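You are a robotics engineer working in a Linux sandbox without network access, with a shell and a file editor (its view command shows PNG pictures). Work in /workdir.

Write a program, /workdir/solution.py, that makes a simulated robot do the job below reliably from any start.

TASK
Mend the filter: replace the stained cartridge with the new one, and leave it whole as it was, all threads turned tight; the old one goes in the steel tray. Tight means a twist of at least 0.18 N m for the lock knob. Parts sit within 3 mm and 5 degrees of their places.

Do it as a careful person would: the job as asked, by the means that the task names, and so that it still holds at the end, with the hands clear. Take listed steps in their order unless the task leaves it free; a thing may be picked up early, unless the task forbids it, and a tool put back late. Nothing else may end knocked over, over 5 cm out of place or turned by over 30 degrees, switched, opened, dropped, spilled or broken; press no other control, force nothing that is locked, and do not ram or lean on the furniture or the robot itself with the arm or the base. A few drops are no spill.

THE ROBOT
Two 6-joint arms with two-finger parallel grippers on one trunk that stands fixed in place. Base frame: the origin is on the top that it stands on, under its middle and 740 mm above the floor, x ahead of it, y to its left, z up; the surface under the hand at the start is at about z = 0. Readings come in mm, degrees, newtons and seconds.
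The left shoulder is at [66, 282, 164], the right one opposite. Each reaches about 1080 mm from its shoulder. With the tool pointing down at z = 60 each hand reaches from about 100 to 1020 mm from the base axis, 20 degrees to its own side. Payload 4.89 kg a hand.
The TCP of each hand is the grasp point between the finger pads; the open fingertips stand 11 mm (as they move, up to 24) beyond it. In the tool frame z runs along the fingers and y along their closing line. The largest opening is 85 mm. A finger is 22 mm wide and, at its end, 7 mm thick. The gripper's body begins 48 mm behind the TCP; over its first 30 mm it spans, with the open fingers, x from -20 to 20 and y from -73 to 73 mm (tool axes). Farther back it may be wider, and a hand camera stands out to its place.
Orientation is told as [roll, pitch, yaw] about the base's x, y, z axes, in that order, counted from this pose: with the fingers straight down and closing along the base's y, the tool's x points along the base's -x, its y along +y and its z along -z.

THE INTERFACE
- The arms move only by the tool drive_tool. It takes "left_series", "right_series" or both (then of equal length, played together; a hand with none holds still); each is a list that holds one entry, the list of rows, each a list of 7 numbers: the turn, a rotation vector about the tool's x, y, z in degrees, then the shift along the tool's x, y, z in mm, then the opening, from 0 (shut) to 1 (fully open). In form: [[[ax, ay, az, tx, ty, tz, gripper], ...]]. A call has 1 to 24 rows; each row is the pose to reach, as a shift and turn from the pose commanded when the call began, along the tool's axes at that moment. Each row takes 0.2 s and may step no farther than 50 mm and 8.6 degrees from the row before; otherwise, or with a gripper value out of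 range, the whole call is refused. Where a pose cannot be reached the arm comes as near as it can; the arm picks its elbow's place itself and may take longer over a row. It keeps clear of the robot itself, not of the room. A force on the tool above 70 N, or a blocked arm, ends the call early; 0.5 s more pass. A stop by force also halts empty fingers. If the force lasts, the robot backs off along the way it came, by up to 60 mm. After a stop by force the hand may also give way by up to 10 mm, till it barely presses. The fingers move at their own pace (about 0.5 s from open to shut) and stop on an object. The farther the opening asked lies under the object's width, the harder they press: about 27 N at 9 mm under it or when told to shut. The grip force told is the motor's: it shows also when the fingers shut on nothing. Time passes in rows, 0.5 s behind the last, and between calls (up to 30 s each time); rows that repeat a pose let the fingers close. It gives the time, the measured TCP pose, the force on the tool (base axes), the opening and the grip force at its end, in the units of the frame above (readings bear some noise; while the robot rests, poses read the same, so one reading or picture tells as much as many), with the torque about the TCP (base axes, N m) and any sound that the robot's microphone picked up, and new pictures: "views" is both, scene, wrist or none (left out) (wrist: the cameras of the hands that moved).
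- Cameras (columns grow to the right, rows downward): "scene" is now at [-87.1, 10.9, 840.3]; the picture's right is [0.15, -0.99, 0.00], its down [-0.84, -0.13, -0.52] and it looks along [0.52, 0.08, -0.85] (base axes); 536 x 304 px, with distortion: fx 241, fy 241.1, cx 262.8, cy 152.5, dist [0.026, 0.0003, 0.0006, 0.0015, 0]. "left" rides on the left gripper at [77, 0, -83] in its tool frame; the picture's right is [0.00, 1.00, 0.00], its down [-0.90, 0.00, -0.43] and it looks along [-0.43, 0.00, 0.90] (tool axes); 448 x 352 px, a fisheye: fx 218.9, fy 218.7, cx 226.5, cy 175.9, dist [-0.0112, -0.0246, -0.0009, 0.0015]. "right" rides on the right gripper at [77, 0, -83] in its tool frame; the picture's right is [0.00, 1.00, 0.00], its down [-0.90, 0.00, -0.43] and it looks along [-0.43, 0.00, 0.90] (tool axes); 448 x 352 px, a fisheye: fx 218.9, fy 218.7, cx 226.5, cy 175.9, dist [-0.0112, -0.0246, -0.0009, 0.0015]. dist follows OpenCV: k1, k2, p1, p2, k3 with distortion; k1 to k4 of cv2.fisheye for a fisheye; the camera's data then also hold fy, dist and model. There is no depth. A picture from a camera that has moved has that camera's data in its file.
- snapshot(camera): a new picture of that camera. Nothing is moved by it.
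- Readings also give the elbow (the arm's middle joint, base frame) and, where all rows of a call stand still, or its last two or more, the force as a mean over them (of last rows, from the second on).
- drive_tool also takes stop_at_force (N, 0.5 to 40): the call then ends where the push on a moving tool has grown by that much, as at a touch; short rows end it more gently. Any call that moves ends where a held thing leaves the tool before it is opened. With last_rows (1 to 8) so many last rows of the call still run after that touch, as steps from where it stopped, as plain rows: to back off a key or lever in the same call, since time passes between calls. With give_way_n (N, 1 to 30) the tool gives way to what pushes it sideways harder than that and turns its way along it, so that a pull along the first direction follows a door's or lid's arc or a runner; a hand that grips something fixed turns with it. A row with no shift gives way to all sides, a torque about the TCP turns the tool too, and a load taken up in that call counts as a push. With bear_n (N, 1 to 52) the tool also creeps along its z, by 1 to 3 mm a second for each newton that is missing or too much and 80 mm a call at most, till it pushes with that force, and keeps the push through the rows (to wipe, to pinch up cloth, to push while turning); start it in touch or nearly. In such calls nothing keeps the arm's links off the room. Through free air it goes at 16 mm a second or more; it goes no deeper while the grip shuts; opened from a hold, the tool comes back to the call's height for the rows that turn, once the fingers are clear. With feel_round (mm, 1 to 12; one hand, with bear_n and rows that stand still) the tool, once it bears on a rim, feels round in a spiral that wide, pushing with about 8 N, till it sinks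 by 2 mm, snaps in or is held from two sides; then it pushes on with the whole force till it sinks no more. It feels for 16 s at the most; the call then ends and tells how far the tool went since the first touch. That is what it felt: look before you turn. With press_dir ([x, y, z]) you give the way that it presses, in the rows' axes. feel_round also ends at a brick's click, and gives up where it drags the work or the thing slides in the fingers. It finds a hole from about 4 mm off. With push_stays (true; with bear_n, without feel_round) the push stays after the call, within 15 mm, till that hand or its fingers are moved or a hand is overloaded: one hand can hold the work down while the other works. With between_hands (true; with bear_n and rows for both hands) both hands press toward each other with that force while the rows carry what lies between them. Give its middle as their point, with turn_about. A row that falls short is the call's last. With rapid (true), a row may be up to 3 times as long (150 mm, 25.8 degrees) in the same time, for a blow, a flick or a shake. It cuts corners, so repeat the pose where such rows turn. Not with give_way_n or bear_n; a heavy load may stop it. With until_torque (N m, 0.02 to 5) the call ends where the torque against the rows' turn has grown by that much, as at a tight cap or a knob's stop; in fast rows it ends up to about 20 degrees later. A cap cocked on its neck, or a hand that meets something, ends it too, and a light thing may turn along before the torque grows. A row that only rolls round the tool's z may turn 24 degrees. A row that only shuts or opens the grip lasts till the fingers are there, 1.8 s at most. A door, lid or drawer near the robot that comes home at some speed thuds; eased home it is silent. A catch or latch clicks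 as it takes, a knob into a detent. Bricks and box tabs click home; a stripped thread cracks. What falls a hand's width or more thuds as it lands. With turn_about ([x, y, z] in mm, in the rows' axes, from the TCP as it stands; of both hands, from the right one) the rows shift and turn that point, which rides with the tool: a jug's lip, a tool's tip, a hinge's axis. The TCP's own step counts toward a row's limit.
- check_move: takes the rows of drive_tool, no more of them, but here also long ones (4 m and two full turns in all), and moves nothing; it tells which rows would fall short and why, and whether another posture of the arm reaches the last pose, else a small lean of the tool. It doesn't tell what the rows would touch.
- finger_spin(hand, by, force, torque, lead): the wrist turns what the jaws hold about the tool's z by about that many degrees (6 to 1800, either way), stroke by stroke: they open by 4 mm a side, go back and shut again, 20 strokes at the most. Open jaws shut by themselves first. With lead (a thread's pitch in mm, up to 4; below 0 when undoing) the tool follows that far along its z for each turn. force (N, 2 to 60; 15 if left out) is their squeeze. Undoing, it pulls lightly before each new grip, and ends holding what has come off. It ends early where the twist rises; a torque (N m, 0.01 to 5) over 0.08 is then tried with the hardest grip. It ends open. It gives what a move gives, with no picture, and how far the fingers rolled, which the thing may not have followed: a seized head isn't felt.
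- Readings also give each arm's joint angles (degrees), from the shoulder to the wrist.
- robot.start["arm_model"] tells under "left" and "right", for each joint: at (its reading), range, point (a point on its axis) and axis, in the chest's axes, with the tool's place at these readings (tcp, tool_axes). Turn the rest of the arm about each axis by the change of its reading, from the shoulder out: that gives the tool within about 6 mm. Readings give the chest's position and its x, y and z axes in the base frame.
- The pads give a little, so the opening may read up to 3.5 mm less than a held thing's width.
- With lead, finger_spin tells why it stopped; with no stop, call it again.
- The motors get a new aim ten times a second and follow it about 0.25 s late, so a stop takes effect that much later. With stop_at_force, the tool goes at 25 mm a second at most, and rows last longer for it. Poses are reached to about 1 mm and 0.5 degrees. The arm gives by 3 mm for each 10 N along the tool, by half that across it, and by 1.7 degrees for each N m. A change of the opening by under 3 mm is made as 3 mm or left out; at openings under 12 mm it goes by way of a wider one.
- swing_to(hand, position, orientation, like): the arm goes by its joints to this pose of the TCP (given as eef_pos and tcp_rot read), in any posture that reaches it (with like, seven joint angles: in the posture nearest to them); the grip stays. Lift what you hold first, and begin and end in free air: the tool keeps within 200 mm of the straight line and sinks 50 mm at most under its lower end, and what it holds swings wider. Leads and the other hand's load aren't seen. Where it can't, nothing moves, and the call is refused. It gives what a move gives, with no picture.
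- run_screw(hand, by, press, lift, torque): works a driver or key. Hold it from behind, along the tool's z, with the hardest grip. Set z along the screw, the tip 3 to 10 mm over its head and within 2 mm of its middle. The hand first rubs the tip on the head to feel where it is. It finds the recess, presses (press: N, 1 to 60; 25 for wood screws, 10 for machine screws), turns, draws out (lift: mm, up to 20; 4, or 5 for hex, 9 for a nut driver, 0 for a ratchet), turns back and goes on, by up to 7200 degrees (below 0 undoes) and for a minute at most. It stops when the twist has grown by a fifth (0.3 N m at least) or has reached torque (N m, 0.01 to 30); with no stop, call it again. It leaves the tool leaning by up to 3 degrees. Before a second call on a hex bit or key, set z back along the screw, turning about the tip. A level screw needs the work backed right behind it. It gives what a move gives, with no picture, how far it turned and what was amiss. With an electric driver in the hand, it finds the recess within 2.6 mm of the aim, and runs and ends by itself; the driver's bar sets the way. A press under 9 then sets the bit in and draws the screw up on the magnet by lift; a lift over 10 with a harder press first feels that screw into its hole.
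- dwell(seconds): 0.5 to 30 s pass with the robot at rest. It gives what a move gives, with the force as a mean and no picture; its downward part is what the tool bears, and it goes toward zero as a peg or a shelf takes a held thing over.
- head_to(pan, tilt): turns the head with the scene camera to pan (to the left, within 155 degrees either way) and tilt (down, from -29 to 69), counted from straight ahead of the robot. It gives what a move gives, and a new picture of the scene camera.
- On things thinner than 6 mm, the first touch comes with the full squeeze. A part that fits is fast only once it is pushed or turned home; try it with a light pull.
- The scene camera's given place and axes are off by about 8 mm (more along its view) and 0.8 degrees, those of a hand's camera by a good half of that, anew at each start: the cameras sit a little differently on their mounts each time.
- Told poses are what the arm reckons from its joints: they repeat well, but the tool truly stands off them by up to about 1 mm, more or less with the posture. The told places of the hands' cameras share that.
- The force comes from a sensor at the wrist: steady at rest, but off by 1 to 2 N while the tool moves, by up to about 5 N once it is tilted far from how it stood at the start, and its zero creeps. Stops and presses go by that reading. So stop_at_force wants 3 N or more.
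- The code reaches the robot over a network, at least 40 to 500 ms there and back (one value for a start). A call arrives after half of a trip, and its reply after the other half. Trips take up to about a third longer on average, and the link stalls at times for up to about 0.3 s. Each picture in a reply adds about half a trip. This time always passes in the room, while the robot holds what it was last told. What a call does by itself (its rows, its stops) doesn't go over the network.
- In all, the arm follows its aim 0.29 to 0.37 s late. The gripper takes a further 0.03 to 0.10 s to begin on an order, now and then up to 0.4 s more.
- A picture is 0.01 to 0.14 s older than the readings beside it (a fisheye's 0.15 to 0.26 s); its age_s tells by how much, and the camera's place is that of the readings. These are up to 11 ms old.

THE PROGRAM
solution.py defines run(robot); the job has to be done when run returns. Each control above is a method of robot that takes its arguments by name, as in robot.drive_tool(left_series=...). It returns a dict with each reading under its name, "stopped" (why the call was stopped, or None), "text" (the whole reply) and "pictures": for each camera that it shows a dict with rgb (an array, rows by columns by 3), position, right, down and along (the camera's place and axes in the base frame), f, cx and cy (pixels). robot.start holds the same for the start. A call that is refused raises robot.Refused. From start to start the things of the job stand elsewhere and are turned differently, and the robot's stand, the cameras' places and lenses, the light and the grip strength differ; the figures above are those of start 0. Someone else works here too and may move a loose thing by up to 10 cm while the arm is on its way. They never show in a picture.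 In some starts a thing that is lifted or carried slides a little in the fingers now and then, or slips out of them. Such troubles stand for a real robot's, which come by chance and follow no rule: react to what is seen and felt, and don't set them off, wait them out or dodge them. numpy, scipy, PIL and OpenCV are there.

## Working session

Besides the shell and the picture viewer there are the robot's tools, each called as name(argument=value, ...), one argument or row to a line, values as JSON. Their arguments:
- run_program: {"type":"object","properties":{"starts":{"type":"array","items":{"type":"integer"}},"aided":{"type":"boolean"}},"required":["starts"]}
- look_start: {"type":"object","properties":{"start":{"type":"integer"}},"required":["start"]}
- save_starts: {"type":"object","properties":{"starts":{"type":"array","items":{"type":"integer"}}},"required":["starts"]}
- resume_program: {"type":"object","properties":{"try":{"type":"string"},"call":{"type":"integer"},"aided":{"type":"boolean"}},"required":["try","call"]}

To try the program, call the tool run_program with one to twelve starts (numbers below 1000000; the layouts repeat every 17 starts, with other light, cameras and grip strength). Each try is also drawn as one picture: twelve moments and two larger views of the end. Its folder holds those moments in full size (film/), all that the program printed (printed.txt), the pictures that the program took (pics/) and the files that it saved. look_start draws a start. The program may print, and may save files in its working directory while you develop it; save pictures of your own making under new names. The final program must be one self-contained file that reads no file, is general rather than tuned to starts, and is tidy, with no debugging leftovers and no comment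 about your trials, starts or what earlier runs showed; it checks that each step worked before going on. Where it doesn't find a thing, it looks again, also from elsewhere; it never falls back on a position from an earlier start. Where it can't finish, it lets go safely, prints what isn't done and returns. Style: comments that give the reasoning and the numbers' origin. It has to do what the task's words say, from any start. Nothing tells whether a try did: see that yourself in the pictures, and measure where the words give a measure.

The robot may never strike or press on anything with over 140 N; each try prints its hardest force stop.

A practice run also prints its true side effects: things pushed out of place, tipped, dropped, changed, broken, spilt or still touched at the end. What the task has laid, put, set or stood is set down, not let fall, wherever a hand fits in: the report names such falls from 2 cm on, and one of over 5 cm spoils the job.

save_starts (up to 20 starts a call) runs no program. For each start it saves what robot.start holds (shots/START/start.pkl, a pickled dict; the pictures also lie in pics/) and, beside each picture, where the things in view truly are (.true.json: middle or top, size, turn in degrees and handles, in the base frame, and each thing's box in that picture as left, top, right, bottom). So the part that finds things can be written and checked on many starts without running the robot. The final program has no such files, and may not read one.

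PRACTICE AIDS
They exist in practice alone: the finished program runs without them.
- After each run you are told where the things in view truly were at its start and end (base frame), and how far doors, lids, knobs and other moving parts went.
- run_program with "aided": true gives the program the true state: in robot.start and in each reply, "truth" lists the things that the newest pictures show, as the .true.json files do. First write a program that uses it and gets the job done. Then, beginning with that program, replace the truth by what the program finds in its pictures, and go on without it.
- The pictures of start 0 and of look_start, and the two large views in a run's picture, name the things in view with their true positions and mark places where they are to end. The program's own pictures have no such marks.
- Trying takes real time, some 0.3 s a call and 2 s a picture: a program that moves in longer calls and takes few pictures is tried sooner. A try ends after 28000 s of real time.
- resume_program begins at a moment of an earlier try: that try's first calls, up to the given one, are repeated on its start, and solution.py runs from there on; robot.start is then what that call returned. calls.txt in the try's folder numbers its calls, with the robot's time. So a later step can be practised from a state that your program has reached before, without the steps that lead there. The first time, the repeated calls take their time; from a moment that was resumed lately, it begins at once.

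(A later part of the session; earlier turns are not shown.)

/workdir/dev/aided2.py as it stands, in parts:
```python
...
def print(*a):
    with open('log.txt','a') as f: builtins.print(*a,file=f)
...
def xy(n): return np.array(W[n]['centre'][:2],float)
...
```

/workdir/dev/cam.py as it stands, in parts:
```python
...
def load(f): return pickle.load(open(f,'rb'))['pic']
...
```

View /tmp/m.png

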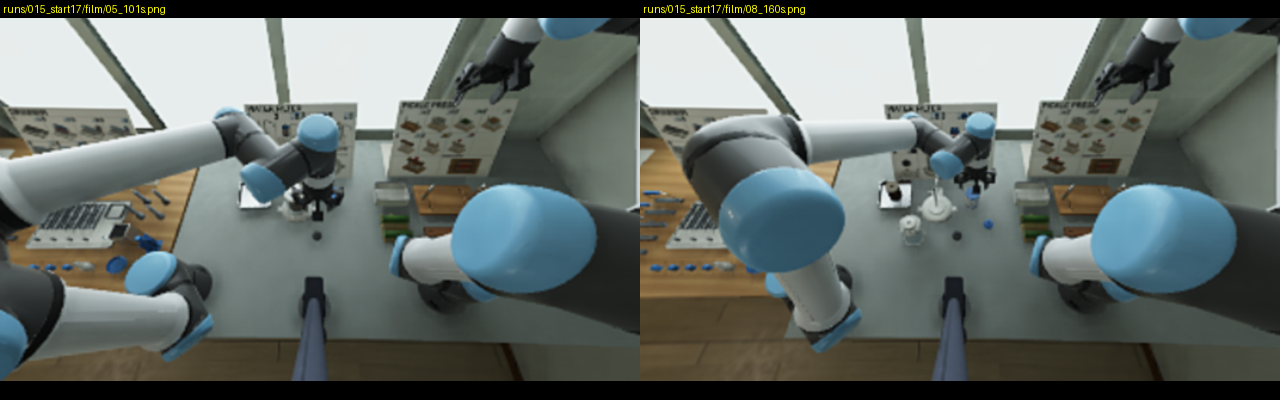

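```bash
cd /workdir; mkdir -p src; cat > src/v0.py <<'E'
import numpy as np, cv2
from scipy.spatial.transform import Rotation
from scipy.optimize import least_squares
from scipy import ndimage

class View:
    def __init__(self, picture, mount=None):
        self.picture = picture
        self.rgb = picture['rgb'].astype(np.float32)
        self.set_mount(np.zeros(6) if mount is None else mount)
    def set_mount(self, mount):
        p = self.picture
        told = np.array([p['right'], p['down'], p['along']], float)
        told = Rotation.from_matrix(told).as_matrix()
        self.eye = np.array(p['position'], float) + mount[:3] @ told
        self.axes = Rotation.from_rotvec(mount[3:], degrees=True).as_matrix() @ told
    def project(self, points):
        p = self.picture
        q = (np.asarray(points, float) - self.eye) @ self.axes.T
        side = np.hypot(q[..., 0], q[..., 1]) + 1e-9
        angle = np.arctan2(side, q[..., 2])
        if p['model'] == 'fisheye':
            t = np.minimum(angle, 1.3); k = p['dist']
        else:
            t = np.tan(np.minimum(angle, 1.2)); k = p['dist'][:2]
        scale = t * (1 + sum(c * t ** (2 * i + 2) for i, c in enumerate(k))) / side
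        return np.stack([p['f'] * q[..., 0] * scale + p['cx'], p['fy'] * q[..., 1] * scale + p['cy']], -1)
    def sample(self, image, points, outside=0.0, order=cv2.INTER_LINEAR):
        uv = self.project(points).astype(np.float32)
        return cv2.remap(image, uv[..., 0], uv[..., 1], order, borderValue=(outside,) * 3)

def fan(centre, z, radii, n=48):
    a = np.arange(n) * 2 * np.pi / n
    d = np.stack([np.cos(a), np.sin(a), np.zeros(n)], -1)
    return np.array([centre[0], centre[1], z]) + d[:, None] * np.asarray(radii)[None, :, None]

def fit_hole(view, guess, z, radius):
    value = view.rgb.max(axis=2)
    c = np.array(guess[:2], float)
    pixel = np.linalg.norm(view.eye - [*c, z]) / view.picture['f']
    radii = np.linspace(0, radius + 1.0 + 3 * pixel, 40)
    for _ in range(4):
        P = fan(c, z, radii)
        v = view.sample(value, P, order=cv2.INTER_CUBIC)
        floor = np.median(v[:, :10]); rim = v[:, -3:].mean(axis=1)
        half = (floor + rim) / 2
        k = np.maximum(np.argmax(v > half[:, None], axis=1), 1)
        i = np.arange(len(v))
        f = np.clip((half - v[i, k - 1]) / (v[i, k] - v[i, k - 1] + 1e-6), 0, 1)
        edge = P[i, k - 1, :2] + f[:, None] * (P[i, k, :2] - P[i, k - 1, :2])
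        fit = least_squares(lambda s: np.linalg.norm(edge - s[:2], axis=1) - s[2], [*c, radius], loss='cauchy', f_scale=0.3 * pixel)
        c = fit.x[:2]
    return c, fit.x[2], np.percentile(np.abs(fit.fun), 75) / pixel, floor / np.median(rim), np.median(rim)

def fit_knob(view, guess, z=168, radius=16.5, height=18):
    value = view.rgb.max(axis=2)
    c = np.array(guess[:2], float)
    pixel = np.linalg.norm(view.eye - [*c, z]) / view.picture['f']
    shrink = height / (view.eye[2] - z + height)
    t = np.linspace(0, 1, 9)[:, None]
    for _ in range(3):
        foot = (view.eye[:2] - c) * shrink
        radii = np.linspace(9, radius + np.linalg.norm(foot) + 3 + 3 * pixel, 80)
        P = fan(c, z, radii)
        v = view.sample(value, P, order=cv2.INTER_CUBIC)
        dark = np.median(v[:, :8]); half = (dark + np.percentile(v, 85, axis=1)) / 2
        k = np.maximum(np.argmax(v > half[:, None], axis=1), 1)
        i = np.arange(len(v))
        f = np.clip((half - v[i, k - 1]) / (v[i, k] - v[i, k - 1] + 1e-6), 0, 1)
        edge = P[i, k - 1, :2] + f[:, None] * (P[i, k, :2] - P[i, k - 1, :2])
        def off(s):
            return (np.linalg.norm(edge[None] - s[:2] - (t * foot)[:, None], axis=2) - s[2] * (1 - t * shrink)).min(axis=0)
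        fit = least_squares(off, [*c, radius], loss='cauchy', f_scale=0.5)
        c = fit.x[:2]
    return c, fit.x[2], np.percentile(np.abs(fit.fun), 70), dark / np.median(2 * half - dark)
E
cat > dev/data.py <<'E'
import pickle,glob,os,sys,numpy as np
sys.path.insert(0,'/workdir/src')
def frames(run):
    out=[]
    for f in sorted(glob.glob(run+'/[0-9]*.pkl')):
        d=pickle.load(open(f,'rb')); d['tag']=os.path.basename(f)[3:-4]; d['n']=int(os.path.basename(f)[:2]); d['file']=f
        d['T']={t['name']:t for t in d['truth'] or []}; out.append(d)
    return out
RUNS=sorted(glob.glob('/workdir/runs/014_*')+glob.glob('/workdir/runs/015_*'))
E
cat > /tmp/t1.py <<'E'
import sys; sys.path.insert(0,'/workdir/dev')
from data import *; from v0 import *
np.set_printoptions(precision=2,suppress=True,linewidth=200)
HO={'lock knob':4.3,'sealing collar':5.3,'filter housing':5.3,'new cartridge':5.3}
rows=[]
for run in RUNS:
    fr=frames(run); obs=[]; info=[]
    F=np.array(fr[3]['T']['lock knob']['centre'][:2])
    for d in fr[:8]:
        v=View(d['pic']); c,r,res,con=fit_knob(v,F); c,r,res,con=fit_knob(v,c)
        obs.append((v,v.project([*c,168]))); info.append([r,res,con])
    def f(s):
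        e=[]
        for v,uv in obs:
            v.set_mount(s[2:]); e.append((v.project([s[0],s[1],168])-uv)/0.3)
        return np.concatenate(e+[s[2:5]/3,s[5:]/0.3])
    fit=least_squares(f,[*F,0,0,0,0,0,0],loss='soft_l1'); m=fit.x[2:]
    errs={}
    for d in fr[8:]:
        if d['tag'] not in('near','parked'): continue
        for n in HO:
            t=d['T'].get(n)
            if not t or t['foot_top_z'][0]>1: continue
            c=np.array(t['centre']); z=t['foot_top_z'][1]
            if np.linalg.norm(d['p'][:2]-c[:2])>5 or d['p'][2]-z>65: continue
            v=View(d['pic'],m); h,r,res,con,rim=fit_hole(v,c,z,HO[n]); errs.setdefault(n,[]).append([*(h-c[:2]),r,res,con,rim]); rows.append((n,*(h-c[:2]),r,res,con,rim))
    print(run[-8:],fit.x[:2]-F,m,'rms',np.sqrt(np.mean(fit.fun[:16]**2)).round(2),np.mean(info,0),np.max(info,0)[1:],np.mean([e[:2] for k in errs for e in errs[k]],0))
for n in HO:
    a=np.array([r[1:] for r in rows if r[0]==n]); print(n,len(a),'mean',a.mean(0),'sd',a.std(0),'max',a.max(0),'min',a.min(0))
E
python3 /tmp/t1.py
```

```text
4_start1 [-0.48 -0.01] [ 1.16 -3.75  4.12  0.03 -0.08 -0.7 ] rms 3.96 [16.34  0.89  0.36] [2.61 0.6 ] [ 0.76 -0.25]
_start10 [ 0.22 -0.64] [ 2.5  -0.34 -2.28 -0.07  0.15 -0.33] rms 0.54 [15.86  0.76  0.37] [1.32 0.7 ] [-0.3  -0.52]
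_start11 [-0.81 -0.12] [-2.42  8.5  -3.09 -0.23  0.17 -0.06] rms 6.2 [15.35  1.09  0.43] [4.1 0.6] [ 0.28 -0.07]
_start12 [-0.78 -0.49] [ 1.02  3.46 -6.14  0.12 -0.31 -0.13] rms 3.32 [15.24  0.8   0.42] [2.08 0.74] [-0.59 -0.09]
_start14 [-1.01  0.03] [ -1.09  -2.8  -10.43  -0.34  -0.3   -0.  ] rms 1.91 [15.46  0.83  0.37] [2.09 0.67] [-0.94  0.54]
_start15 [-0.92  0.61] [ 2.44 -1.21  1.22 -0.03 -0.18 -0.19] rms 2.92 [15.99  0.77  0.38] [1.82 0.71] [0.16 0.49]
_start16 [-0.56  0.33] [ 1.78 -0.88 -0.81  0.28  0.36 -0.01] rms 1.04 [15.95  0.93  0.42] [3.3  0.78] [-0.17  0.47]
4_start2 [-0.75 -0.22] [ 2.95  0.71  6.37  0.02 -0.23  0.07] rms 4.67 [16.47  1.05  0.37] [3.7 0.6] [-0.78 -0.33]
4_start3 [-0.1  -0.59] [ 3.81  6.08 -0.06  0.38 -0.57  0.03] rms 0.8 [15.46  0.81  0.39] [1.6  0.52] [ 0.29 -0.19]
4_start4 [-0.53  0.13] [-0.37  0.74  1.41 -0.03 -0.12 -0.03] rms 4.73 [16.13  1.06  0.4 ] [4.32 0.68] [0.27 0.15]
4_start7 [ 0.1  -0.32] [-0.5  -0.77  3.14  0.18 -0.28 -0.16] rms 0.82 [16.22  0.82  0.37] [1.43 0.47] [ 0.73 -0.18]
4_start8 [-0.31  0.05] [-1.71  0.03 -3.86 -0.72  0.1  -0.47] rms 2.33 [15.64  0.83  0.4 ] [2.06 0.68] [ 0.47 -0.12]
_start17 [-0.06  0.06] [ 0.53 -0.68 -5.9  -0.15 -0.58  0.21] rms 1.55 [15.63  0.93  0.42] [3.2  0.77] [0.03 0.23]
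_start18 [-0.23 -0.51] [-2.01  1.58  7.95  0.18 -0.14 -0.34] rms 3.14 [16.61  0.77  0.38] [2.01 0.63] [ 0.09 -0.15]
_start19 [-0.28 -0.15] [ 1.07  3.26 -6.91 -0.21  0.38 -0.32] rms 3.58 [15.31  0.91  0.39] [2.57 0.63] [0.24 0.09]
_start20 [-0.57 -0.66] [-2.63 -4.57  4.68 -0.13  0.33 -0.17] rms 0.85 [16.68  0.97  0.39] [3.11 0.6 ] [ 0.43 -0.7 ]
_start21 [-0.53  0.25] [-3.99  0.55  0.32  0.05  0.35  0.06] rms 3.48 [15.67  0.95  0.4 ] [2.72 0.7 ] [-0.23  0.37]
_start25 [-0.7  -0.41] [ 0.05  2.22  0.28  0.   -0.01  0.05] rms 3.81 [15.89  0.85  0.4 ] [2.22 0.64] [ 0.07 -0.46]
_start27 [-0.42  0.65] [-0.06  3.34  2.    0.06 -0.22 -0.17] rms 4.13 [15.89  1.34  0.4 ] [6.38 0.67] [-0.    0.49]
_start28 [-0.42  0.02] [-2.37 -1.47  1.09  0.15  0.06 -0.09] rms 2.29 [15.92  1.21  0.4 ] [5.8  0.71] [ 1.31 -0.35]
_start29 [-0.37 -0.21] [ 1.53  4.63  4.1   0.    0.7  -0.08] rms 1.63 [15.85  0.85  0.43] [2.8  0.76] [-0.33 -0.08]
_start31 [-1.36 -0.34] [-1.95 -0.75  3.25 -0.03  0.14 -0.25] rms 3.25 [16.22  1.18  0.4 ] [5.24 0.71] [-0.57 -0.32]
_start32 [-0.02  0.1 ] [ 0.66  0.85  4.56 -0.1   0.41 -0.07] rms 1.24 [16.48  0.77  0.4 ] [1.95 0.74] [ 0.2 -0.1]
_start33 [1.04 0.42] [-4.85  3.32  2.79 -0.13 -0.38  0.59] rms 4.26 [16.22  0.92  0.4 ] [3.69 0.69] [0.96 0.38]
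lock knob 35 mean [  0.24   0.04   3.91   0.13   0.04 116.01] sd [ 0.54  0.47  0.12  0.03  0.01 13.99] max [  1.64   1.06   4.08   0.2    0.06 155.21] min [-0.68 -0.69  3.66  0.08  0.02 93.38]
sealing collar 45 mean [  0.1   -0.04   4.99   0.13   0.15 230.83] sd [ 0.7   0.39  0.12  0.03  0.02 14.76] max [  1.57   0.96   5.15   0.21   0.22 254.99] min [ -1.45  -0.8    4.7    0.07   0.1  201.12]
filter housing 36 mean [  0.08  -0.06   5.25   0.21   0.3  247.89] sd [0.56 0.51 0.11 0.07 0.05 7.79] max [  1.33   0.87   5.44   0.48   0.43 255.  ] min [ -1.27  -1.29   5.04   0.12   0.22 231.89]
new cartridge 22 mean [  0.02  -0.01   5.28   0.13   0.15 235.39] sd [ 0.6   0.36  0.11  0.03  0.02 15.26] max [  1.18   0.65   5.44   0.18   0.18 255.01] min [ -0.81  -0.71   5.03   0.09   0.11 206.05]
```

```bash
cd /workdir; cat > /tmp/t2.py <<'E'
import sys; sys.path.insert(0,'/workdir/dev')
from data import *; from v0 import *
from PIL import Image
np.set_printoptions(precision=2,suppress=True,linewidth=200)
rows=[]
for run in [RUNS[i] for i in (2,9,18,23)]:
    fr=frames(run); F=np.array(fr[3]['T']['lock knob']['centre'][:2]); row=[]
    for d in fr[:8]:
        v=View(d['pic']); c,r,res,con=fit_knob(v,F); c,r,res,con=fit_knob(v,c)
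        g=np.arange(-40,40,0.4); X,Y=np.meshgrid(F[0]-g,F[1]-g,indexing='ij')
        im=v.sample(d['pic']['rgb'],np.stack([X,Y,X*0+168],-1),order=cv2.INTER_CUBIC).copy()
        cv2.circle(im,(int((F[1]-c[1]+40)/0.4),int((F[0]-c[0]+40)/0.4)),int(r/0.4),(255,0,0),1)
        cv2.putText(im,f'{r:.1f} {res:.1f}',(2,12),0,0.45,(255,0,0)); row.append(im)
    rows.append(np.hstack(row))
Image.fromarray(np.vstack(rows)).save('/tmp/m.png')
E
python3 /tmp/t2.py
```

```text
(no output)
```

View /tmp/m.png

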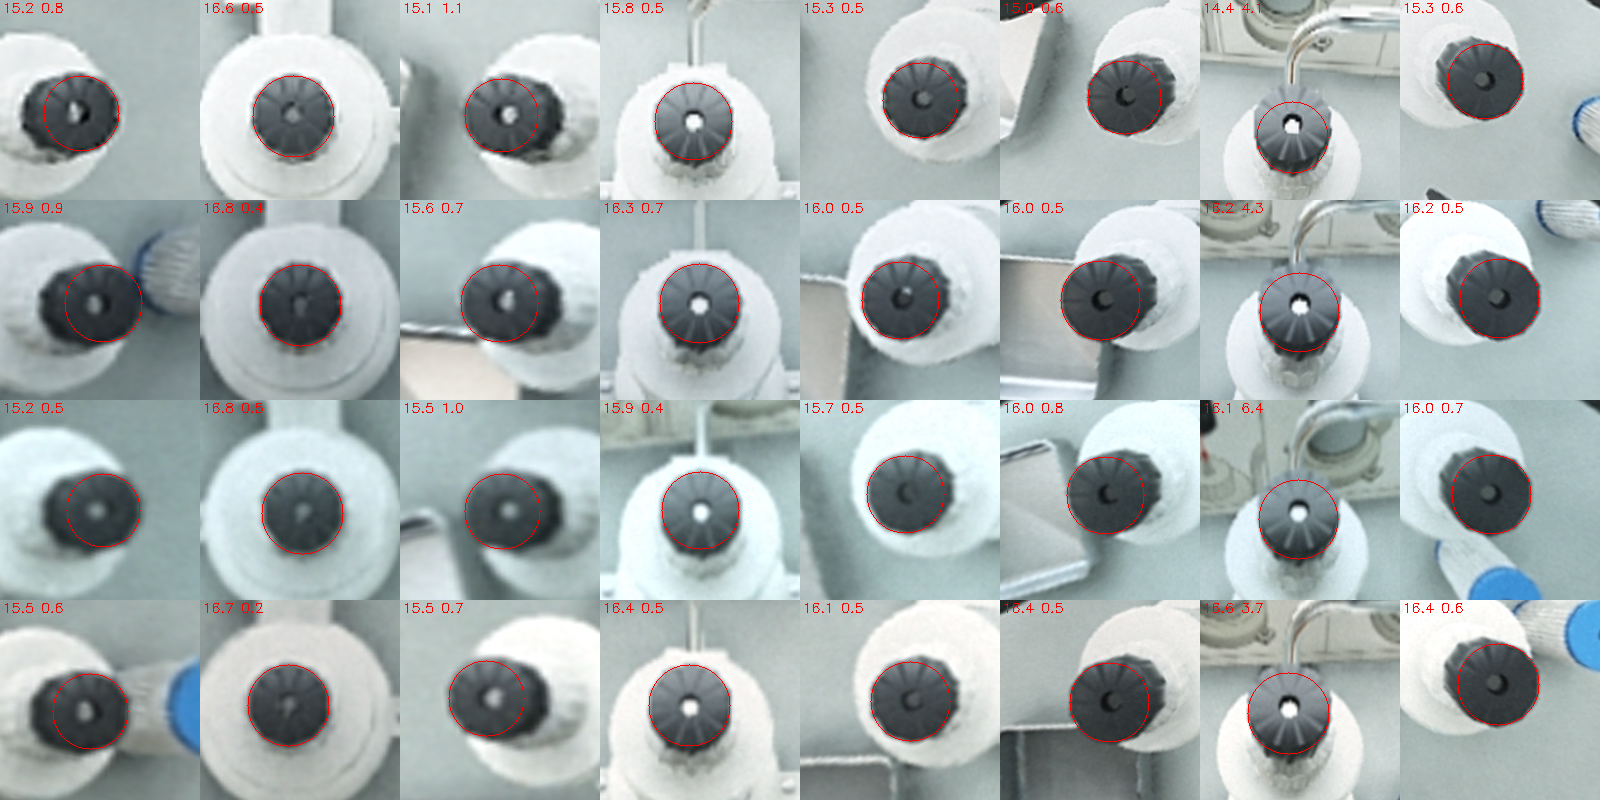

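```bash
cd /workdir; cat >> src/v0.py <<'E'

def ramp(x, low, high):
    return np.clip((x - low) / (high - low), 0, 1).astype(np.float32)

class Grid:
    def __init__(self, low, high, cell):
        self.cell = cell
        self.xy = np.stack(np.meshgrid(np.arange(low[0], high[0], cell), np.arange(low[1], high[1], cell), indexing='ij'), -1)
    def at(self, z):
        return np.dstack([self.xy, np.full(self.xy.shape[:2], z)])
    def ring_mean(self, view, image, z, inner, outer, outside=0.0):
        n = int(outer / self.cell) + 1
        r = np.hypot(*np.mgrid[-n:n + 1, -n:n + 1]) * self.cell
        k = ((r >= inner) & (r <= outer)).astype(np.float32)
        return cv2.filter2D(view.sample(image, self.at(z), outside), -1, k / k.sum(), borderType=cv2.BORDER_REPLICATE)
    def best(self, score):
        i = np.unravel_index(np.argmax(score), score.shape)
        return self.xy[i].astype(float), float(score[i])

def usable(view):
    p = view.picture
    v, u = np.mgrid[:view.rgb.shape[0], :view.rgb.shape[1]]
    if p['model'] != 'fisheye': return np.ones(u.shape, bool)
    return np.hypot(u - p['cx'], v - p['cy']) < 0.97 * p['f']

def bench_colour(view):
    """most common colour among the smooth pixels"""
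    rgb = cv2.GaussianBlur(view.rgb, (0, 0), 1.5)
    g = Grid((120, view.eye[1] - 500), (460, view.eye[1] + 500), 8)
    s = view.sample(rgb, g.at(0)).reshape(-1, 3)
    s = s[(s.min(1) > 40) & (s.max(1) < 1.5 * s.min(1))]
    return np.median(s, axis=0)

def filter_score(view, grid):
    rel = view.rgb / bench_colour(view)
    ok = usable(view)
    dark = ramp(rel.max(axis=2), 0.75, 0.55) * ok
    white = ramp(rel.min(axis=2), 1.0, 1.15) * ok
    return grid.ring_mean(view, dark, 160, 6, 14) * grid.ring_mean(view, white, 132, 27, 37) * np.sqrt(np.maximum(0,grid.ring_mean(view, white, 24, 45, 58)))
E
cat > /tmp/t3.py <<'E'
import sys; sys.path.insert(0,'/workdir/dev')
from data import *; from v0 import *
import json
np.set_printoptions(precision=0,suppress=True,linewidth=200)
g=Grid((150,-950),(650,950),3)
FF={3:(355,570),5:(305,520),7:(305,470),13:(305,470)}
for k in range(17):
    s=pickle.load(open(f'/workdir/shots/{k}/start.pkl','rb')); F=np.array(FF.get(k,(355,70))); o=f'{k:2d}'
    for n in ('scene','left','right'):
        v=View(s['pictures'][n]); sc=filter_score(v,g); near=np.linalg.norm(g.xy-F,axis=2)<40
        p,a=g.best(sc*near); q,b=g.best(sc*~near); o+=f' | {n} {a:.2f} {p-F} false {b:.2f} {q}'
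    print(o)
A=[]
for run in RUNS:
    fr=frames(run); F=np.array(fr[3]['T']['lock knob']['centre'][:2]); r=[]
    for d in fr[:5]:
        v=View(d['pic']); sc=filter_score(v,g); near=np.linalg.norm(g.xy-F,axis=2)<40
        r+=[g.best(sc*near)[1],g.best(sc*~near)[1]]
    A.append(r)
np.set_printoptions(precision=2); print(np.min(A,0)[::2],np.mean(A,0)[::2],np.max(A,0)[1::2])
E
python3 /tmp/t3.py
```

```text
 0 | scene 0.53 [-4.  0.] false 0.60 [591. 349.] | left 0.71 [2. 9.] false 0.50 [639. 394.] | right 0.66 [-4.  0.] false 0.52 [ 627. -239.]
 1 | scene 0.49 [-1. 15.] false 0.62 [591. -38.] | left 0.74 [ 2. -9.] false 0.76 [ 648. -146.] | right 0.78 [-1.  0.] false 0.53 [ 630. -254.]
 2 | scene 0.58 [ 2. -3.] false 0.61 [ 594. -128.] | left 0.00 [ -205. -1020.] false 0.16 [648. 448.] | right 0.66 [11. -6.] false 0.62 [ 648. -131.]
 3 | scene 0.40 [-13.  -5.] false 0.66 [648.  37.] | left 0.67 [-7. -8.] false 0.53 [597. 817.] | right -0.00 [ -205. -1520.] false 0.72 [570. 193.]
 4 | scene 0.44 [-7. -9.] false 0.58 [585. 382.] | left 0.61 [-1.  0.] false 0.48 [630. 442.] | right 0.63 [-7. -3.] false 0.73 [ 546. -257.]
 5 | scene 0.00 [-29.   6.] false 0.66 [543. 868.] | left 0.93 [-5. -6.] false 0.50 [579. 253.] | right 0.00 [ -155. -1470.] false 0.39 [597. 172.]
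 6 | scene 0.39 [-1.  9.] false 0.60 [ 585. -254.] | left 0.65 [-4.  3.] false 0.73 [648. 436.] | right 0.74 [-1.  3.] false 0.53 [ 633. -218.]
 7 | scene 0.01 [-23. -22.] false 0.62 [564. 697.] | left 0.00 [ -155. -1420.] false 0.40 [492. 682.] | right 0.00 [ -155. -1420.] false 0.59 [546. 175.]
 8 | scene 0.56 [8. 0.] false 0.58 [597. 394.] | left 0.65 [8. 6.] false 0.49 [639. 442.] | right 0.51 [2. 0.] false 0.78 [ 648. -173.]
 9 | scene 0.48 [5. 9.] false 0.54 [ 591. -233.] | left 0.69 [-1. 12.] false 0.42 [ 627. -176.] | right 0.67 [ 2. -6.] false 0.74 [ 648. -155.]
10 | scene 0.55 [ 5. 18.] false 0.62 [591. 349.] | left 0.74 [5. 0.] false 0.92 [648. 223.] | right 0.82 [-1. -3.] false 0.47 [ 633. -302.]
11 | scene 0.41 [ 5. -9.] false 0.59 [594. 376.] | left 0.61 [-4.  9.] false 0.61 [600. 328.] | right 0.64 [-1.  3.] false 0.73 [ 573. -260.]
12 | scene 0.39 [17.  9.] false 0.60 [612. 367.] | left 0.67 [-1.  0.] false 0.52 [636. 295.] | right 0.77 [8. 0.] false 0.51 [642. 274.]
13 | scene 0.02 [ 1. -4.] false 0.77 [540. 916.] | left 0.00 [ -155. -1420.] false 0.32 [483. 949.] | right -0.00 [ -155. -1420.] false 0.57 [561. 205.]
14 | scene 0.58 [5. 3.] false 0.61 [579. 352.] | left 0.00 [ -205. -1020.] false 0.28 [414. 142.] | right 0.71 [-1. -3.] false 0.54 [ 615. -269.]
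15 | scene 0.60 [-4.  0.] false 0.51 [ 585. -269.] | left 0.00 [ -205. -1020.] false 0.88 [648. 427.] | right 0.67 [-10.  -6.] false 0.95 [ 648. -131.]
16 | scene 0.43 [2. 6.] false 0.61 [591. 391.] | left 0.67 [-1.  3.] false 0.52 [630. 352.] | right 0.70 [-7.  3.] false 0.48 [ 630. -296.]
[0.59 0.69 0.56 0.37 0.55] [0.68 0.86 0.65 0.5  0.64] [0.63 0.75 0.76 0.78 0.63]
```

```bash
cd /workdir; cat >> src/v0.py <<'E'

def bare(view):
    rel = np.log((cv2.GaussianBlur(view.rgb, (0, 0), 1.0) + 2) / bench_colour(view))
    light = rel.mean(axis=2)
    tint = np.linalg.norm(cv2.GaussianBlur(rel - light[..., None], (0, 0), 1.0), axis=2)
    slope = np.hypot(cv2.Sobel(light, cv2.CV_32F, 1, 0), cv2.Sobel(light, cv2.CV_32F, 0, 1)) / 8
    return light, tint, slope
E
cat > /tmp/t4.py <<'E'
import sys; sys.path.insert(0,'/workdir/dev')
from data import *; from v0 import *
from PIL import Image
rows=[]
for i,j in ((2,1),(9,0),(10,1),(18,2)):
    d=frames(RUNS[i])[j]; v=View(d['pic']); l,t,s=bare(v)
    g=lambda x:np.dstack([np.clip(x,0,255).astype(np.uint8)]*3)
    rows.append(np.hstack([x[::-1,::-1] for x in (d['pic']['rgb'],g(128+l*250),g(t*2000),g(s*5000))]))
Image.fromarray(np.vstack(rows)).save('/tmp/m.png')
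E
python3 /tmp/t4.py
```

```text
(no output)
```

View /tmp/m.png

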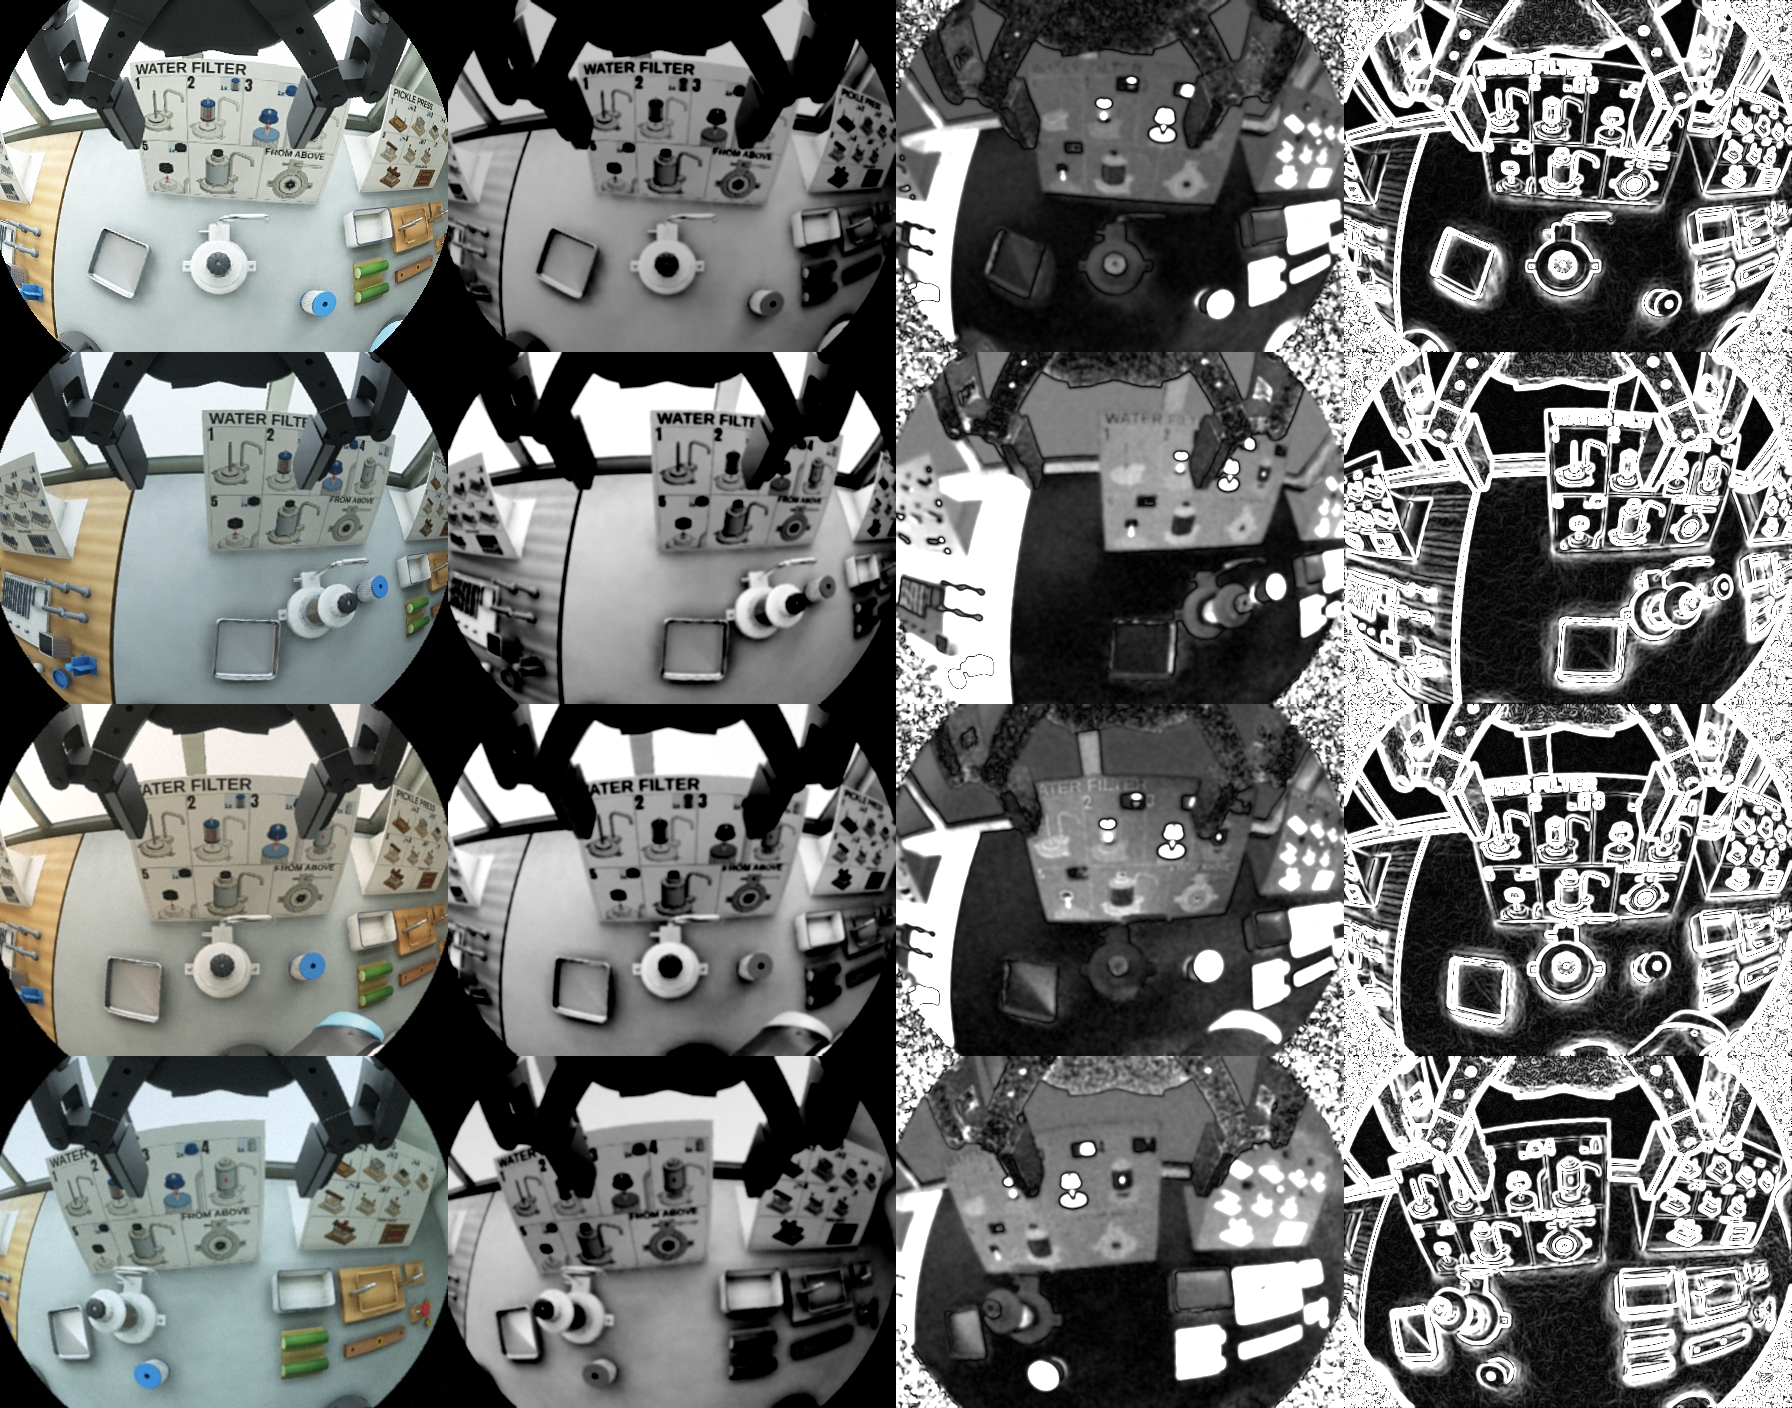

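```bash
cd /workdir; cat > src/vision.py <<'E'
from dataclasses import dataclass
from functools import cached_property

import cv2
import numpy as np
from scipy import ndimage
from scipy.optimize import least_squares
from scipy.spatial.transform import Rotation


def ramp(x, low, high):
    """0 at low, 1 at high and even in between: a threshold with a soft edge."""
    return np.clip((x - low) / (high - low), 0, 1).astype(np.float32)


def heading(degrees):
    return np.stack([np.cos(np.radians(degrees)), np.sin(np.radians(degrees))], -1)


def at(xy, z):
    """Points at height z over the places xy."""
    xy = np.asarray(xy, float)[..., :2]
    return np.concatenate([xy, np.broadcast_to(float(z), xy.shape[:-1] + (1,))], -1)


def apart(a, b):
    """Level distance between places."""
    return np.linalg.norm(np.asarray(a)[..., :2] - np.asarray(b)[..., :2], axis=-1)


class View:
    """A picture and its camera. mount is the camera's error on its mount: a shift (mm) and
    a turn (degrees), both in the camera's own axes."""

    def __init__(self, picture, mount=np.zeros(6)):
        self.picture = picture
        self.rgb = picture["rgb"].astype(np.float32)
        self.set_mount(mount)

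    def set_mount(self, mount):
        told = [self.picture[axis] for axis in ("right", "down", "along")]
        told = Rotation.from_matrix(told).as_matrix()
        self.eye = np.array(self.picture["position"], float) + mount[:3] @ told
        self.axes = Rotation.from_rotvec(mount[3:], degrees=True).as_matrix() @ told

    def project(self, points):
        lens = self.picture
        q = (np.asarray(points, float) - self.eye) @ self.axes.T
        side = np.hypot(q[..., 0], q[..., 1]) + 1e-9
        angle = np.minimum(np.arctan2(side, q[..., 2]), 1.25)  # all beyond lies outside the picture
        if lens["model"] == "fisheye":
            t, terms = angle, lens["dist"]
        else:
            t, terms = np.tan(angle), lens["dist"][:2]
        scale = t * (1 + sum(k * t ** (2 * i + 2) for i, k in enumerate(terms))) / side
        return np.stack([lens["f"] * q[..., 0] * scale + lens["cx"],
                         lens["fy"] * q[..., 1] * scale + lens["cy"]], -1)

    def sample(self, image, points, method=cv2.INTER_LINEAR):
        """What a map of this picture holds at a 2-D array of points; 0 outside the picture."""
        pixels = self.project(points).astype(np.float32)
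        return cv2.remap(np.asarray(image, np.float32), pixels[..., 0], pixels[..., 1], method)

    def pixel_size(self, point):
        return np.linalg.norm(self.eye - point) / self.picture["f"]

    @cached_property
    def lit(self):
        """The pixels inside the fisheye's black border."""
        rows, columns = np.indices(self.rgb.shape[:2])
        off_centre = np.hypot(columns - self.picture["cx"], rows - self.picture["cy"])
        return (off_centre < 0.97 * self.picture["f"]) | (self.picture["model"] != "fisheye")

    @cached_property
    def relative(self):
        """The colours over the bench's own, which takes out exposure and colour cast."""
        ahead = Grid((100, self.eye[1] - 500), (460, self.eye[1] + 500), 8)
        colours = self.sample(self.rgb, at(ahead.xy, 0)).reshape(-1, 3)
        grey = (colours.min(1) > 70) & (colours.max(1) < 1.5 * colours.min(1))
        bench = np.median(colours[grey], axis=0) if grey.sum() > 20 else 160.0
        return (self.rgb + 2) / bench

    @cached_property
    def light(self):
        return np.log(cv2.GaussianBlur(self.relative, (0, 0), 1.0)).mean(axis=2)

    @cached_property
    def tint(self):
        colour = np.log(cv2.GaussianBlur(self.relative, (0, 0), 1.4))
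        return np.linalg.norm(colour - colour.mean(axis=2, keepdims=True), axis=2)

    @cached_property
    def bare(self):
        """Bare bench: the large patches of the bench's tint with no edge in them. Soft shadows
        change the light by under 1.5 % a pixel, the outlines of things by much more."""
        slope = np.hypot(*np.gradient(self.light))
        plain = (slope < 0.015) & (self.tint < 0.055) & (self.light > -0.6) & self.lit
        labels, _ = ndimage.label(ndimage.binary_opening(plain, iterations=2))
        return (labels > 0) & (np.bincount(labels.ravel())[labels] > 2500)

    @cached_property
    def black(self):
        return ramp(self.relative.max(axis=2), 0.8, 0.6) * self.lit * (1 - self.blue)

    @cached_property
    def white(self):
        return ramp(self.relative.min(axis=2), 1.0, 1.12) * self.lit

    @cached_property
    def blue(self):
        return ramp(self.relative[..., 2] / self.relative[..., 0], 1.4, 1.8) * (self.rgb[..., 2] > 45)

    @cached_property
    def brown(self):
        return ramp(self.relative[..., 0] / self.relative[..., 2], 1.12, 1.22) * (self.rgb[..., 0] > 30)


class Grid:
    """A level raster onto which pictures are laid out at a chosen height, so that round
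    things show round and in their true size."""

    def __init__(self, low, high, cell):
        self.cell = cell
        self.xy = np.stack(np.meshgrid(np.arange(low[0], high[0], cell),
                                       np.arange(low[1], high[1], cell), indexing="ij"), -1)

    def offsets(self, reach):
        n = int(reach / self.cell) + 1
        return np.moveaxis(np.mgrid[-n:n + 1, -n:n + 1], 0, -1) * self.cell

    @staticmethod
    def mean(layer, stencil):
        kernel = (stencil / stencil.sum()).astype(np.float32)
        return cv2.filter2D(layer.astype(np.float32), -1, kernel, borderType=cv2.BORDER_CONSTANT)

    def ring(self, view, image, z, inner, outer):
        """For each cell, the mean of a picture's map over a level ring round it."""
        radius = np.linalg.norm(self.offsets(outer), axis=-1)
        layer = view.sample(image, at(self.xy, z))
        return np.maximum(self.mean(layer, (radius >= inner) & (radius <= outer)), 0)

    def peaks(self, score, least, spacing, most=4):
        found, score = [], score.copy()
        while len(found) < most and score.max() >= least:
            place = self.xy[np.unravel_index(score.argmax(), score.shape)].astype(float)
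            found.append((float(score.max()), place))
            score[apart(self.xy, place) < spacing] = 0
        return found


def filter_score(view, grid):
    """A black knob over a white cap over a white base, with bare bench round it."""
    return (grid.ring(view, view.black, 160, 6, 14) * grid.ring(view, view.white, 132, 27, 37)
            * np.sqrt(grid.ring(view, view.white, 24, 45, 58))
            * np.minimum(1, grid.ring(view, view.bare, 0, 90, 130) / 0.3))


def spout_bearing(views, axis):
    """The spout stands on a white block beside the base, square to the base's two lugs."""
    angles = np.arange(0, 360, 3.0)
    def whiteness(turn, radii, z):
        points = at(axis + heading(angles + turn)[:, None] * np.array(radii)[:, None], z)
        return np.mean([view.sample(view.white, points).mean(axis=1) for view in views], axis=0)
    block = sum(whiteness(turn, (70, 78, 86), 22) for turn in (-9, 0, 9)) / 3
    lugs = sum(whiteness(turn, (68, 73, 78), 6) for turn in (-90, 90)) / 2
    return angles[np.argmax(ndimage.gaussian_filter1d(block + lugs, 1, mode="wrap"))]


def find_tray(views, grid):
    """The steel tray mirrors the room, so it is known by its shape alone: four straight rims
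    in a square round a plain, grey floor. Gives (score, middle, turn)."""
    tensor, seen, floor = 0, 1e-3, 0
    for view in views:
        weight = view.sample(view.lit, at(grid.xy, 28)) > 0.99
        slope = np.stack(np.gradient(view.sample(view.light, at(grid.xy, 28)), grid.cell), -1)
        size = np.linalg.norm(slope, axis=-1) + 1e-6
        unit = slope / size[..., None]
        edge = ramp(size, 0.004, 0.015) * weight
        tensor = tensor + edge[..., None, None] * unit[..., None] * unit[..., None, :]
        floor = floor + weight * ramp(view.sample(view.tint, at(grid.xy, 4)), 0.25, 0.15) * (1 - edge)
        seen = seen + weight
    tensor, floor = tensor / seen[..., None, None], floor / seen
    offsets, best = grid.offsets(95), (0, None, None)
    for turn in range(0, 90, 4):
        rims = []
        for side in range(0, 360, 90):
            out, along = heading(turn + side), heading(turn + side + 90)
            rim = (abs(offsets @ out - 63) < 5) & (abs(offsets @ along) < 55)
            rims.append(grid.mean(tensor @ out @ out - tensor @ along @ along, rim))
        inside = np.maximum(abs(offsets @ out), abs(offsets @ along)) < 45
        score = np.prod(np.maximum(rims, 0), axis=0) ** 0.25 * np.sqrt(np.maximum(grid.mean(floor, inside), 0))
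        for value, place in grid.peaks(score, best[0], 1, most=1):
            best = (value, place, turn)
    return best
E
cat > /tmp/t5.py <<'E'
import sys,time; sys.path.insert(0,'/workdir/dev')
from data import *; from vision import *
np.set_printoptions(precision=0,suppress=True,linewidth=200)
g=Grid((150,-950),(650,950),3)
FF={3:(355,570),5:(305,520),7:(305,470),13:(305,470)}
for k in range(17):
    s=pickle.load(open(f'/workdir/shots/{k}/start.pkl','rb')); F=np.array(FF.get(k,(355,70))); o=f'{k:2d}'
    for n in ('scene','left','right'):
        v=View(s['pictures'][n]); sc=filter_score(v,g); near=np.linalg.norm(g.xy-F,axis=2)<40
        o+=f' | {n} {(sc*near).max():.2f} false {(sc*~near).max():.2f}'
    print(o)
A=[]
for run in RUNS:
    fr=frames(run); F=np.array(fr[3]['T']['lock knob']['centre'][:2]); r=[]
    V=[View(d['pic']) for d in fr[:5]]
    for v in V:
        sc=filter_score(v,g); near=np.linalg.norm(g.xy-F,axis=2)<40
        r+=[(sc*near).max(),(sc*~near).max()]
    A.append(r)
    T=[d['T']['filter scrap'] for d in fr if 'filter scrap' in d['T']][0]; t0=time.time()
    G=Grid(F-[330,480],F+[250,480],3); s,p,y=find_tray(V[:3],G); t1=time.time()-t0
    G2=Grid(F-[330,480],F+[250,60],3); s2,p2,_=find_tray(V[:3],G2)
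    o=f'{run[-7:]} spout {spout_bearing(V[:3],F)} tray {s:.2f} {p-T["top"][:2]} {(y-T["yaw"]+45)%90-45:.0f} false {s2:.2f} t{t1:.1f}'
    for i in (29,30,33,34,40):
        s,p,y=find_tray([View(fr[i]['pic'])],Grid(np.array(T['top'][:2])-220,np.array(T['top'][:2])+220,3)); o+=f' | {s:.2f} {p-T["top"][:2] if s else None}'
    print(o)
np.set_printoptions(precision=2); print(np.min(A,0)[::2],np.mean(A,0)[::2],np.max(A,0)[1::2])
E
python3 /tmp/t5.py
```

```text
 0 | scene 0.45 false 0.61 | left 0.72 false 0.38 | right 0.69 false 0.33
 1 | scene 0.41 false 0.62 | left 0.75 false 0.41 | right 0.81 false 0.43
 2 | scene 0.15 false 0.32 | left 0.00 false 0.17 | right 0.63 false 0.21
 3 | scene 0.00 false 0.13 | left 0.76 false 0.56 | right 0.00 false 0.61
 4 | scene 0.24 false 0.57 | left 0.51 false 0.42 | right 0.72 false 0.74
 5 | scene 0.00 false 0.43 | left 0.94 false 0.51 | right 0.00 false 0.52
 6 | scene 0.45 false 0.61 | left 0.65 false 0.36 | right 0.79 false 0.42
 7 | scene 0.01 false 0.17 | left 0.00 false 0.50 | right 0.00 false 0.58
 8 | scene 0.38 false 0.57 | left 0.66 false 0.38 | right 0.31 false 0.26
 9 | scene 0.54 false 0.62 | left 0.72 false 0.36 | right 0.69 false 0.34
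10 | scene 0.45 false 0.63 | left 0.74 false 0.32 | right 0.85 false 0.28
11 | scene 0.50 false 0.21 | left 0.64 false 0.58 | right 0.72 false 0.42
12 | scene 0.46 false 0.54 | left 0.69 false 0.40 | right 0.81 false 0.35
13 | scene 0.02 false 0.36 | left 0.00 false 0.00 | right 0.00 false 0.58
14 | scene 0.63 false 0.62 | left 0.00 false 0.20 | right 0.75 false 0.40
15 | scene 0.30 false 0.58 | left 0.00 false 0.14 | right 0.21 false 0.28
16 | scene 0.46 false 0.61 | left 0.69 false 0.42 | right 0.74 false 0.39
_start1 spout 357.0 tray 0.68 [-5. -5.] 1 false 0.20 t2.3 | 0.77 [-4. -4.] | 0.37 [-28.  -7.] | 0.39 [ 2. -4.] | 0.30 [-31. -16.] | 0.29 [-4. -4.]
start10 spout 357.0 tray 0.68 [ 0. -7.] -1 false 0.23 t3.2 | 0.73 [ 2. -7.] | 0.26 [-31.  -1.] | 0.38 [-1. -1.] | 0.24 [-1. -7.] | 0.27 [-4. -7.]
start11 spout 0.0 tray 0.65 [-8. -4.] -2 false 0.31 t3.0 | 0.68 [-7. -4.] | 0.32 [-7. -1.] | 0.42 [-13.  -1.] | 0.21 [ 65. -40.] | 0.21 [-13. -16.]
start12 spout 357.0 tray 0.68 [  2. -15.] 1 false 0.28 t2.7 | 0.71 [ -4. -13.] | 0.36 [-22.  -4.] | 0.39 [-10.   2.] | 0.25 [-10. -43.] | 0.24 [-13. -22.]
start14 spout 0.0 tray 0.63 [ 12. -10.] -2 false 0.25 t2.7 | 0.68 [ 8. -7.] | 0.34 [-25.  -7.] | 0.38 [ 2. -1.] | 0.29 [ 137. -127.] | 0.30 [ 137. -127.]
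start15 spout 357.0 tray 0.59 [-2. -6.] -2 false 0.21 t2.8 | 0.76 [-1. -7.] | 0.32 [-34.  -7.] | 0.39 [-1. -4.] | 0.26 [  47. -148.] | 0.26 [  50. -148.]
start16 spout 357.0 tray 0.70 [0. 1.] 1 false 0.27 t2.4 | 0.75 [-1. -1.] | 0.35 [-34.  -4.] | 0.44 [-4. -1.] | 0.25 [ 125. -127.] | 0.27 [ 128. -130.]
_start2 spout 0.0 tray 0.61 [-6. -4.] -2 false 0.21 t2.9 | 0.79 [-4. -7.] | 0.27 [-37.  -4.] | 0.40 [-4. -4.] | 0.25 [-145.  -82.] | 0.24 [-19. -31.]
_start3 spout 0.0 tray 0.65 [ -7. -15.] -2 false 0.20 t2.9 | 0.73 [ -7. -19.] | 0.33 [ -1. -19.] | 0.45 [-10.  -7.] | 0.23 [ -7. -40.] | 0.24 [ -7. -13.]
_start4 spout 357.0 tray 0.67 [ 0. -2.] -2 false 0.22 t3.0 | 0.74 [-1. -1.] | 0.27 [-40.  -7.] | 0.44 [-4. -1.] | 0.28 [  68. -166.] | 0.32 [ -58. -142.]
_start7 spout 357.0 tray 0.71 [-2. -3.] 2 false 0.21 t2.5 | 0.80 [-1. -4.] | 0.33 [-37.  -7.] | 0.45 [-1. -1.] | 0.22 [ -1. -16.] | 0.24 [ -1. -28.]
_start8 spout 0.0 tray 0.70 [ 3. -5.] 0 false 0.23 t3.0 | 0.67 [ 2. -1.] | 0.46 [-13.   5.] | 0.47 [ 2. -1.] | 0.33 [ -46. -160.] | 0.31 [ -43. -160.]
start17 spout 357.0 tray 0.65 [  3. -10.] -4 false 0.24 t2.2 | 0.79 [-13. -25.] | 0.24 [ -64. -163.] | 0.43 [-1. -4.] | 0.27 [-10. -40.] | 0.24 [ -7. -34.]
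start18 spout 0.0 tray 0.69 [-8.  1.] 1 false 0.19 t3.3 | 0.79 [-7. -1.] | 0.26 [-43.   2.] | 0.41 [-4. -1.] | 0.30 [-34. -13.] | 0.28 [-13.  -1.]
start19 spout 3.0 tray 0.61 [ 0. -4.] -2 false 0.32 t2.2 | 0.73 [-19. -16.] | 0.22 [11. -1.] | 0.42 [-1. -1.] | 0.28 [-19. -34.] | 0.24 [-19. -34.]
start20 spout 0.0 tray 0.68 [2. 5.] 4 false 0.19 t2.3 | 0.68 [-1.  2.] | 0.42 [-28.  -4.] | 0.40 [ 5. -1.] | 0.27 [125. -94.] | 0.26 [125. -94.]
start21 spout 6.0 tray 0.65 [-3.  4.] -2 false 0.27 t2.7 | 0.75 [-1.  2.] | 0.24 [-118. -142.] | 0.43 [-4.  2.] | 0.28 [  68. -157.] | 0.33 [ -55. -136.]
start25 spout 0.0 tray 0.70 [-3. -2.] 0 false 0.28 t2.2 | 0.69 [-4. -1.] | 0.48 [-16.   5.] | 0.46 [-7. -1.] | 0.30 [ -58. -157.] | 0.28 [ -49. -160.]
start27 spout 0.0 tray 0.71 [-3. -4.] -1 false 0.19 t3.2 | 0.81 [-4. -4.] | 0.36 [-19.  -1.] | 0.41 [-7.  2.] | 0.27 [-7. -7.] | 0.29 [-7. -7.]
start28 spout 3.0 tray 0.72 [-5.  1.] -2 false 0.20 t2.5 | 0.72 [-1. -1.] | 0.52 [-25.   5.] | 0.42 [-1. -1.] | 0.25 [ -94. -157.] | 0.22 [ -91. -151.]
start29 spout 0.0 tray 0.74 [-7.  3.] 1 false 0.29 t2.0 | 0.78 [-10.   2.] | 0.35 [-7.  5.] | 0.45 [-7.  2.] | 0.22 [ -7. -19.] | 0.25 [ -7. -19.]
start31 spout 0.0 tray 0.64 [-6.  2.] -2 false 0.20 t3.1 | 0.71 [-4.  2.] | 0.34 [-37.   2.] | 0.43 [-1. -1.] | 0.30 [ 131. -112.] | 0.29 [ 131. -109.]
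start32 spout 357.0 tray 0.58 [-5.  0.] -2 false 0.24 t2.3 | 0.78 [-4.  2.] | 0.26 [-139. -142.] | 0.39 [-4. -1.] | 0.24 [  32. -160.] | 0.29 [  32. -160.]
start33 spout 357.0 tray 0.69 [0. 4.] -3 false 0.24 t2.4 | 0.70 [-1.  2.] | 0.25 [ 8. -4.] | 0.45 [-4.  2.] | 0.27 [ 125. -121.] | 0.28 [ 128. -127.]
[0.65 0.77 0.64 0.45 0.62] [0.72 0.91 0.7  0.59 0.7 ] [0.64 0.76 0.77 0.76 0.68]
```

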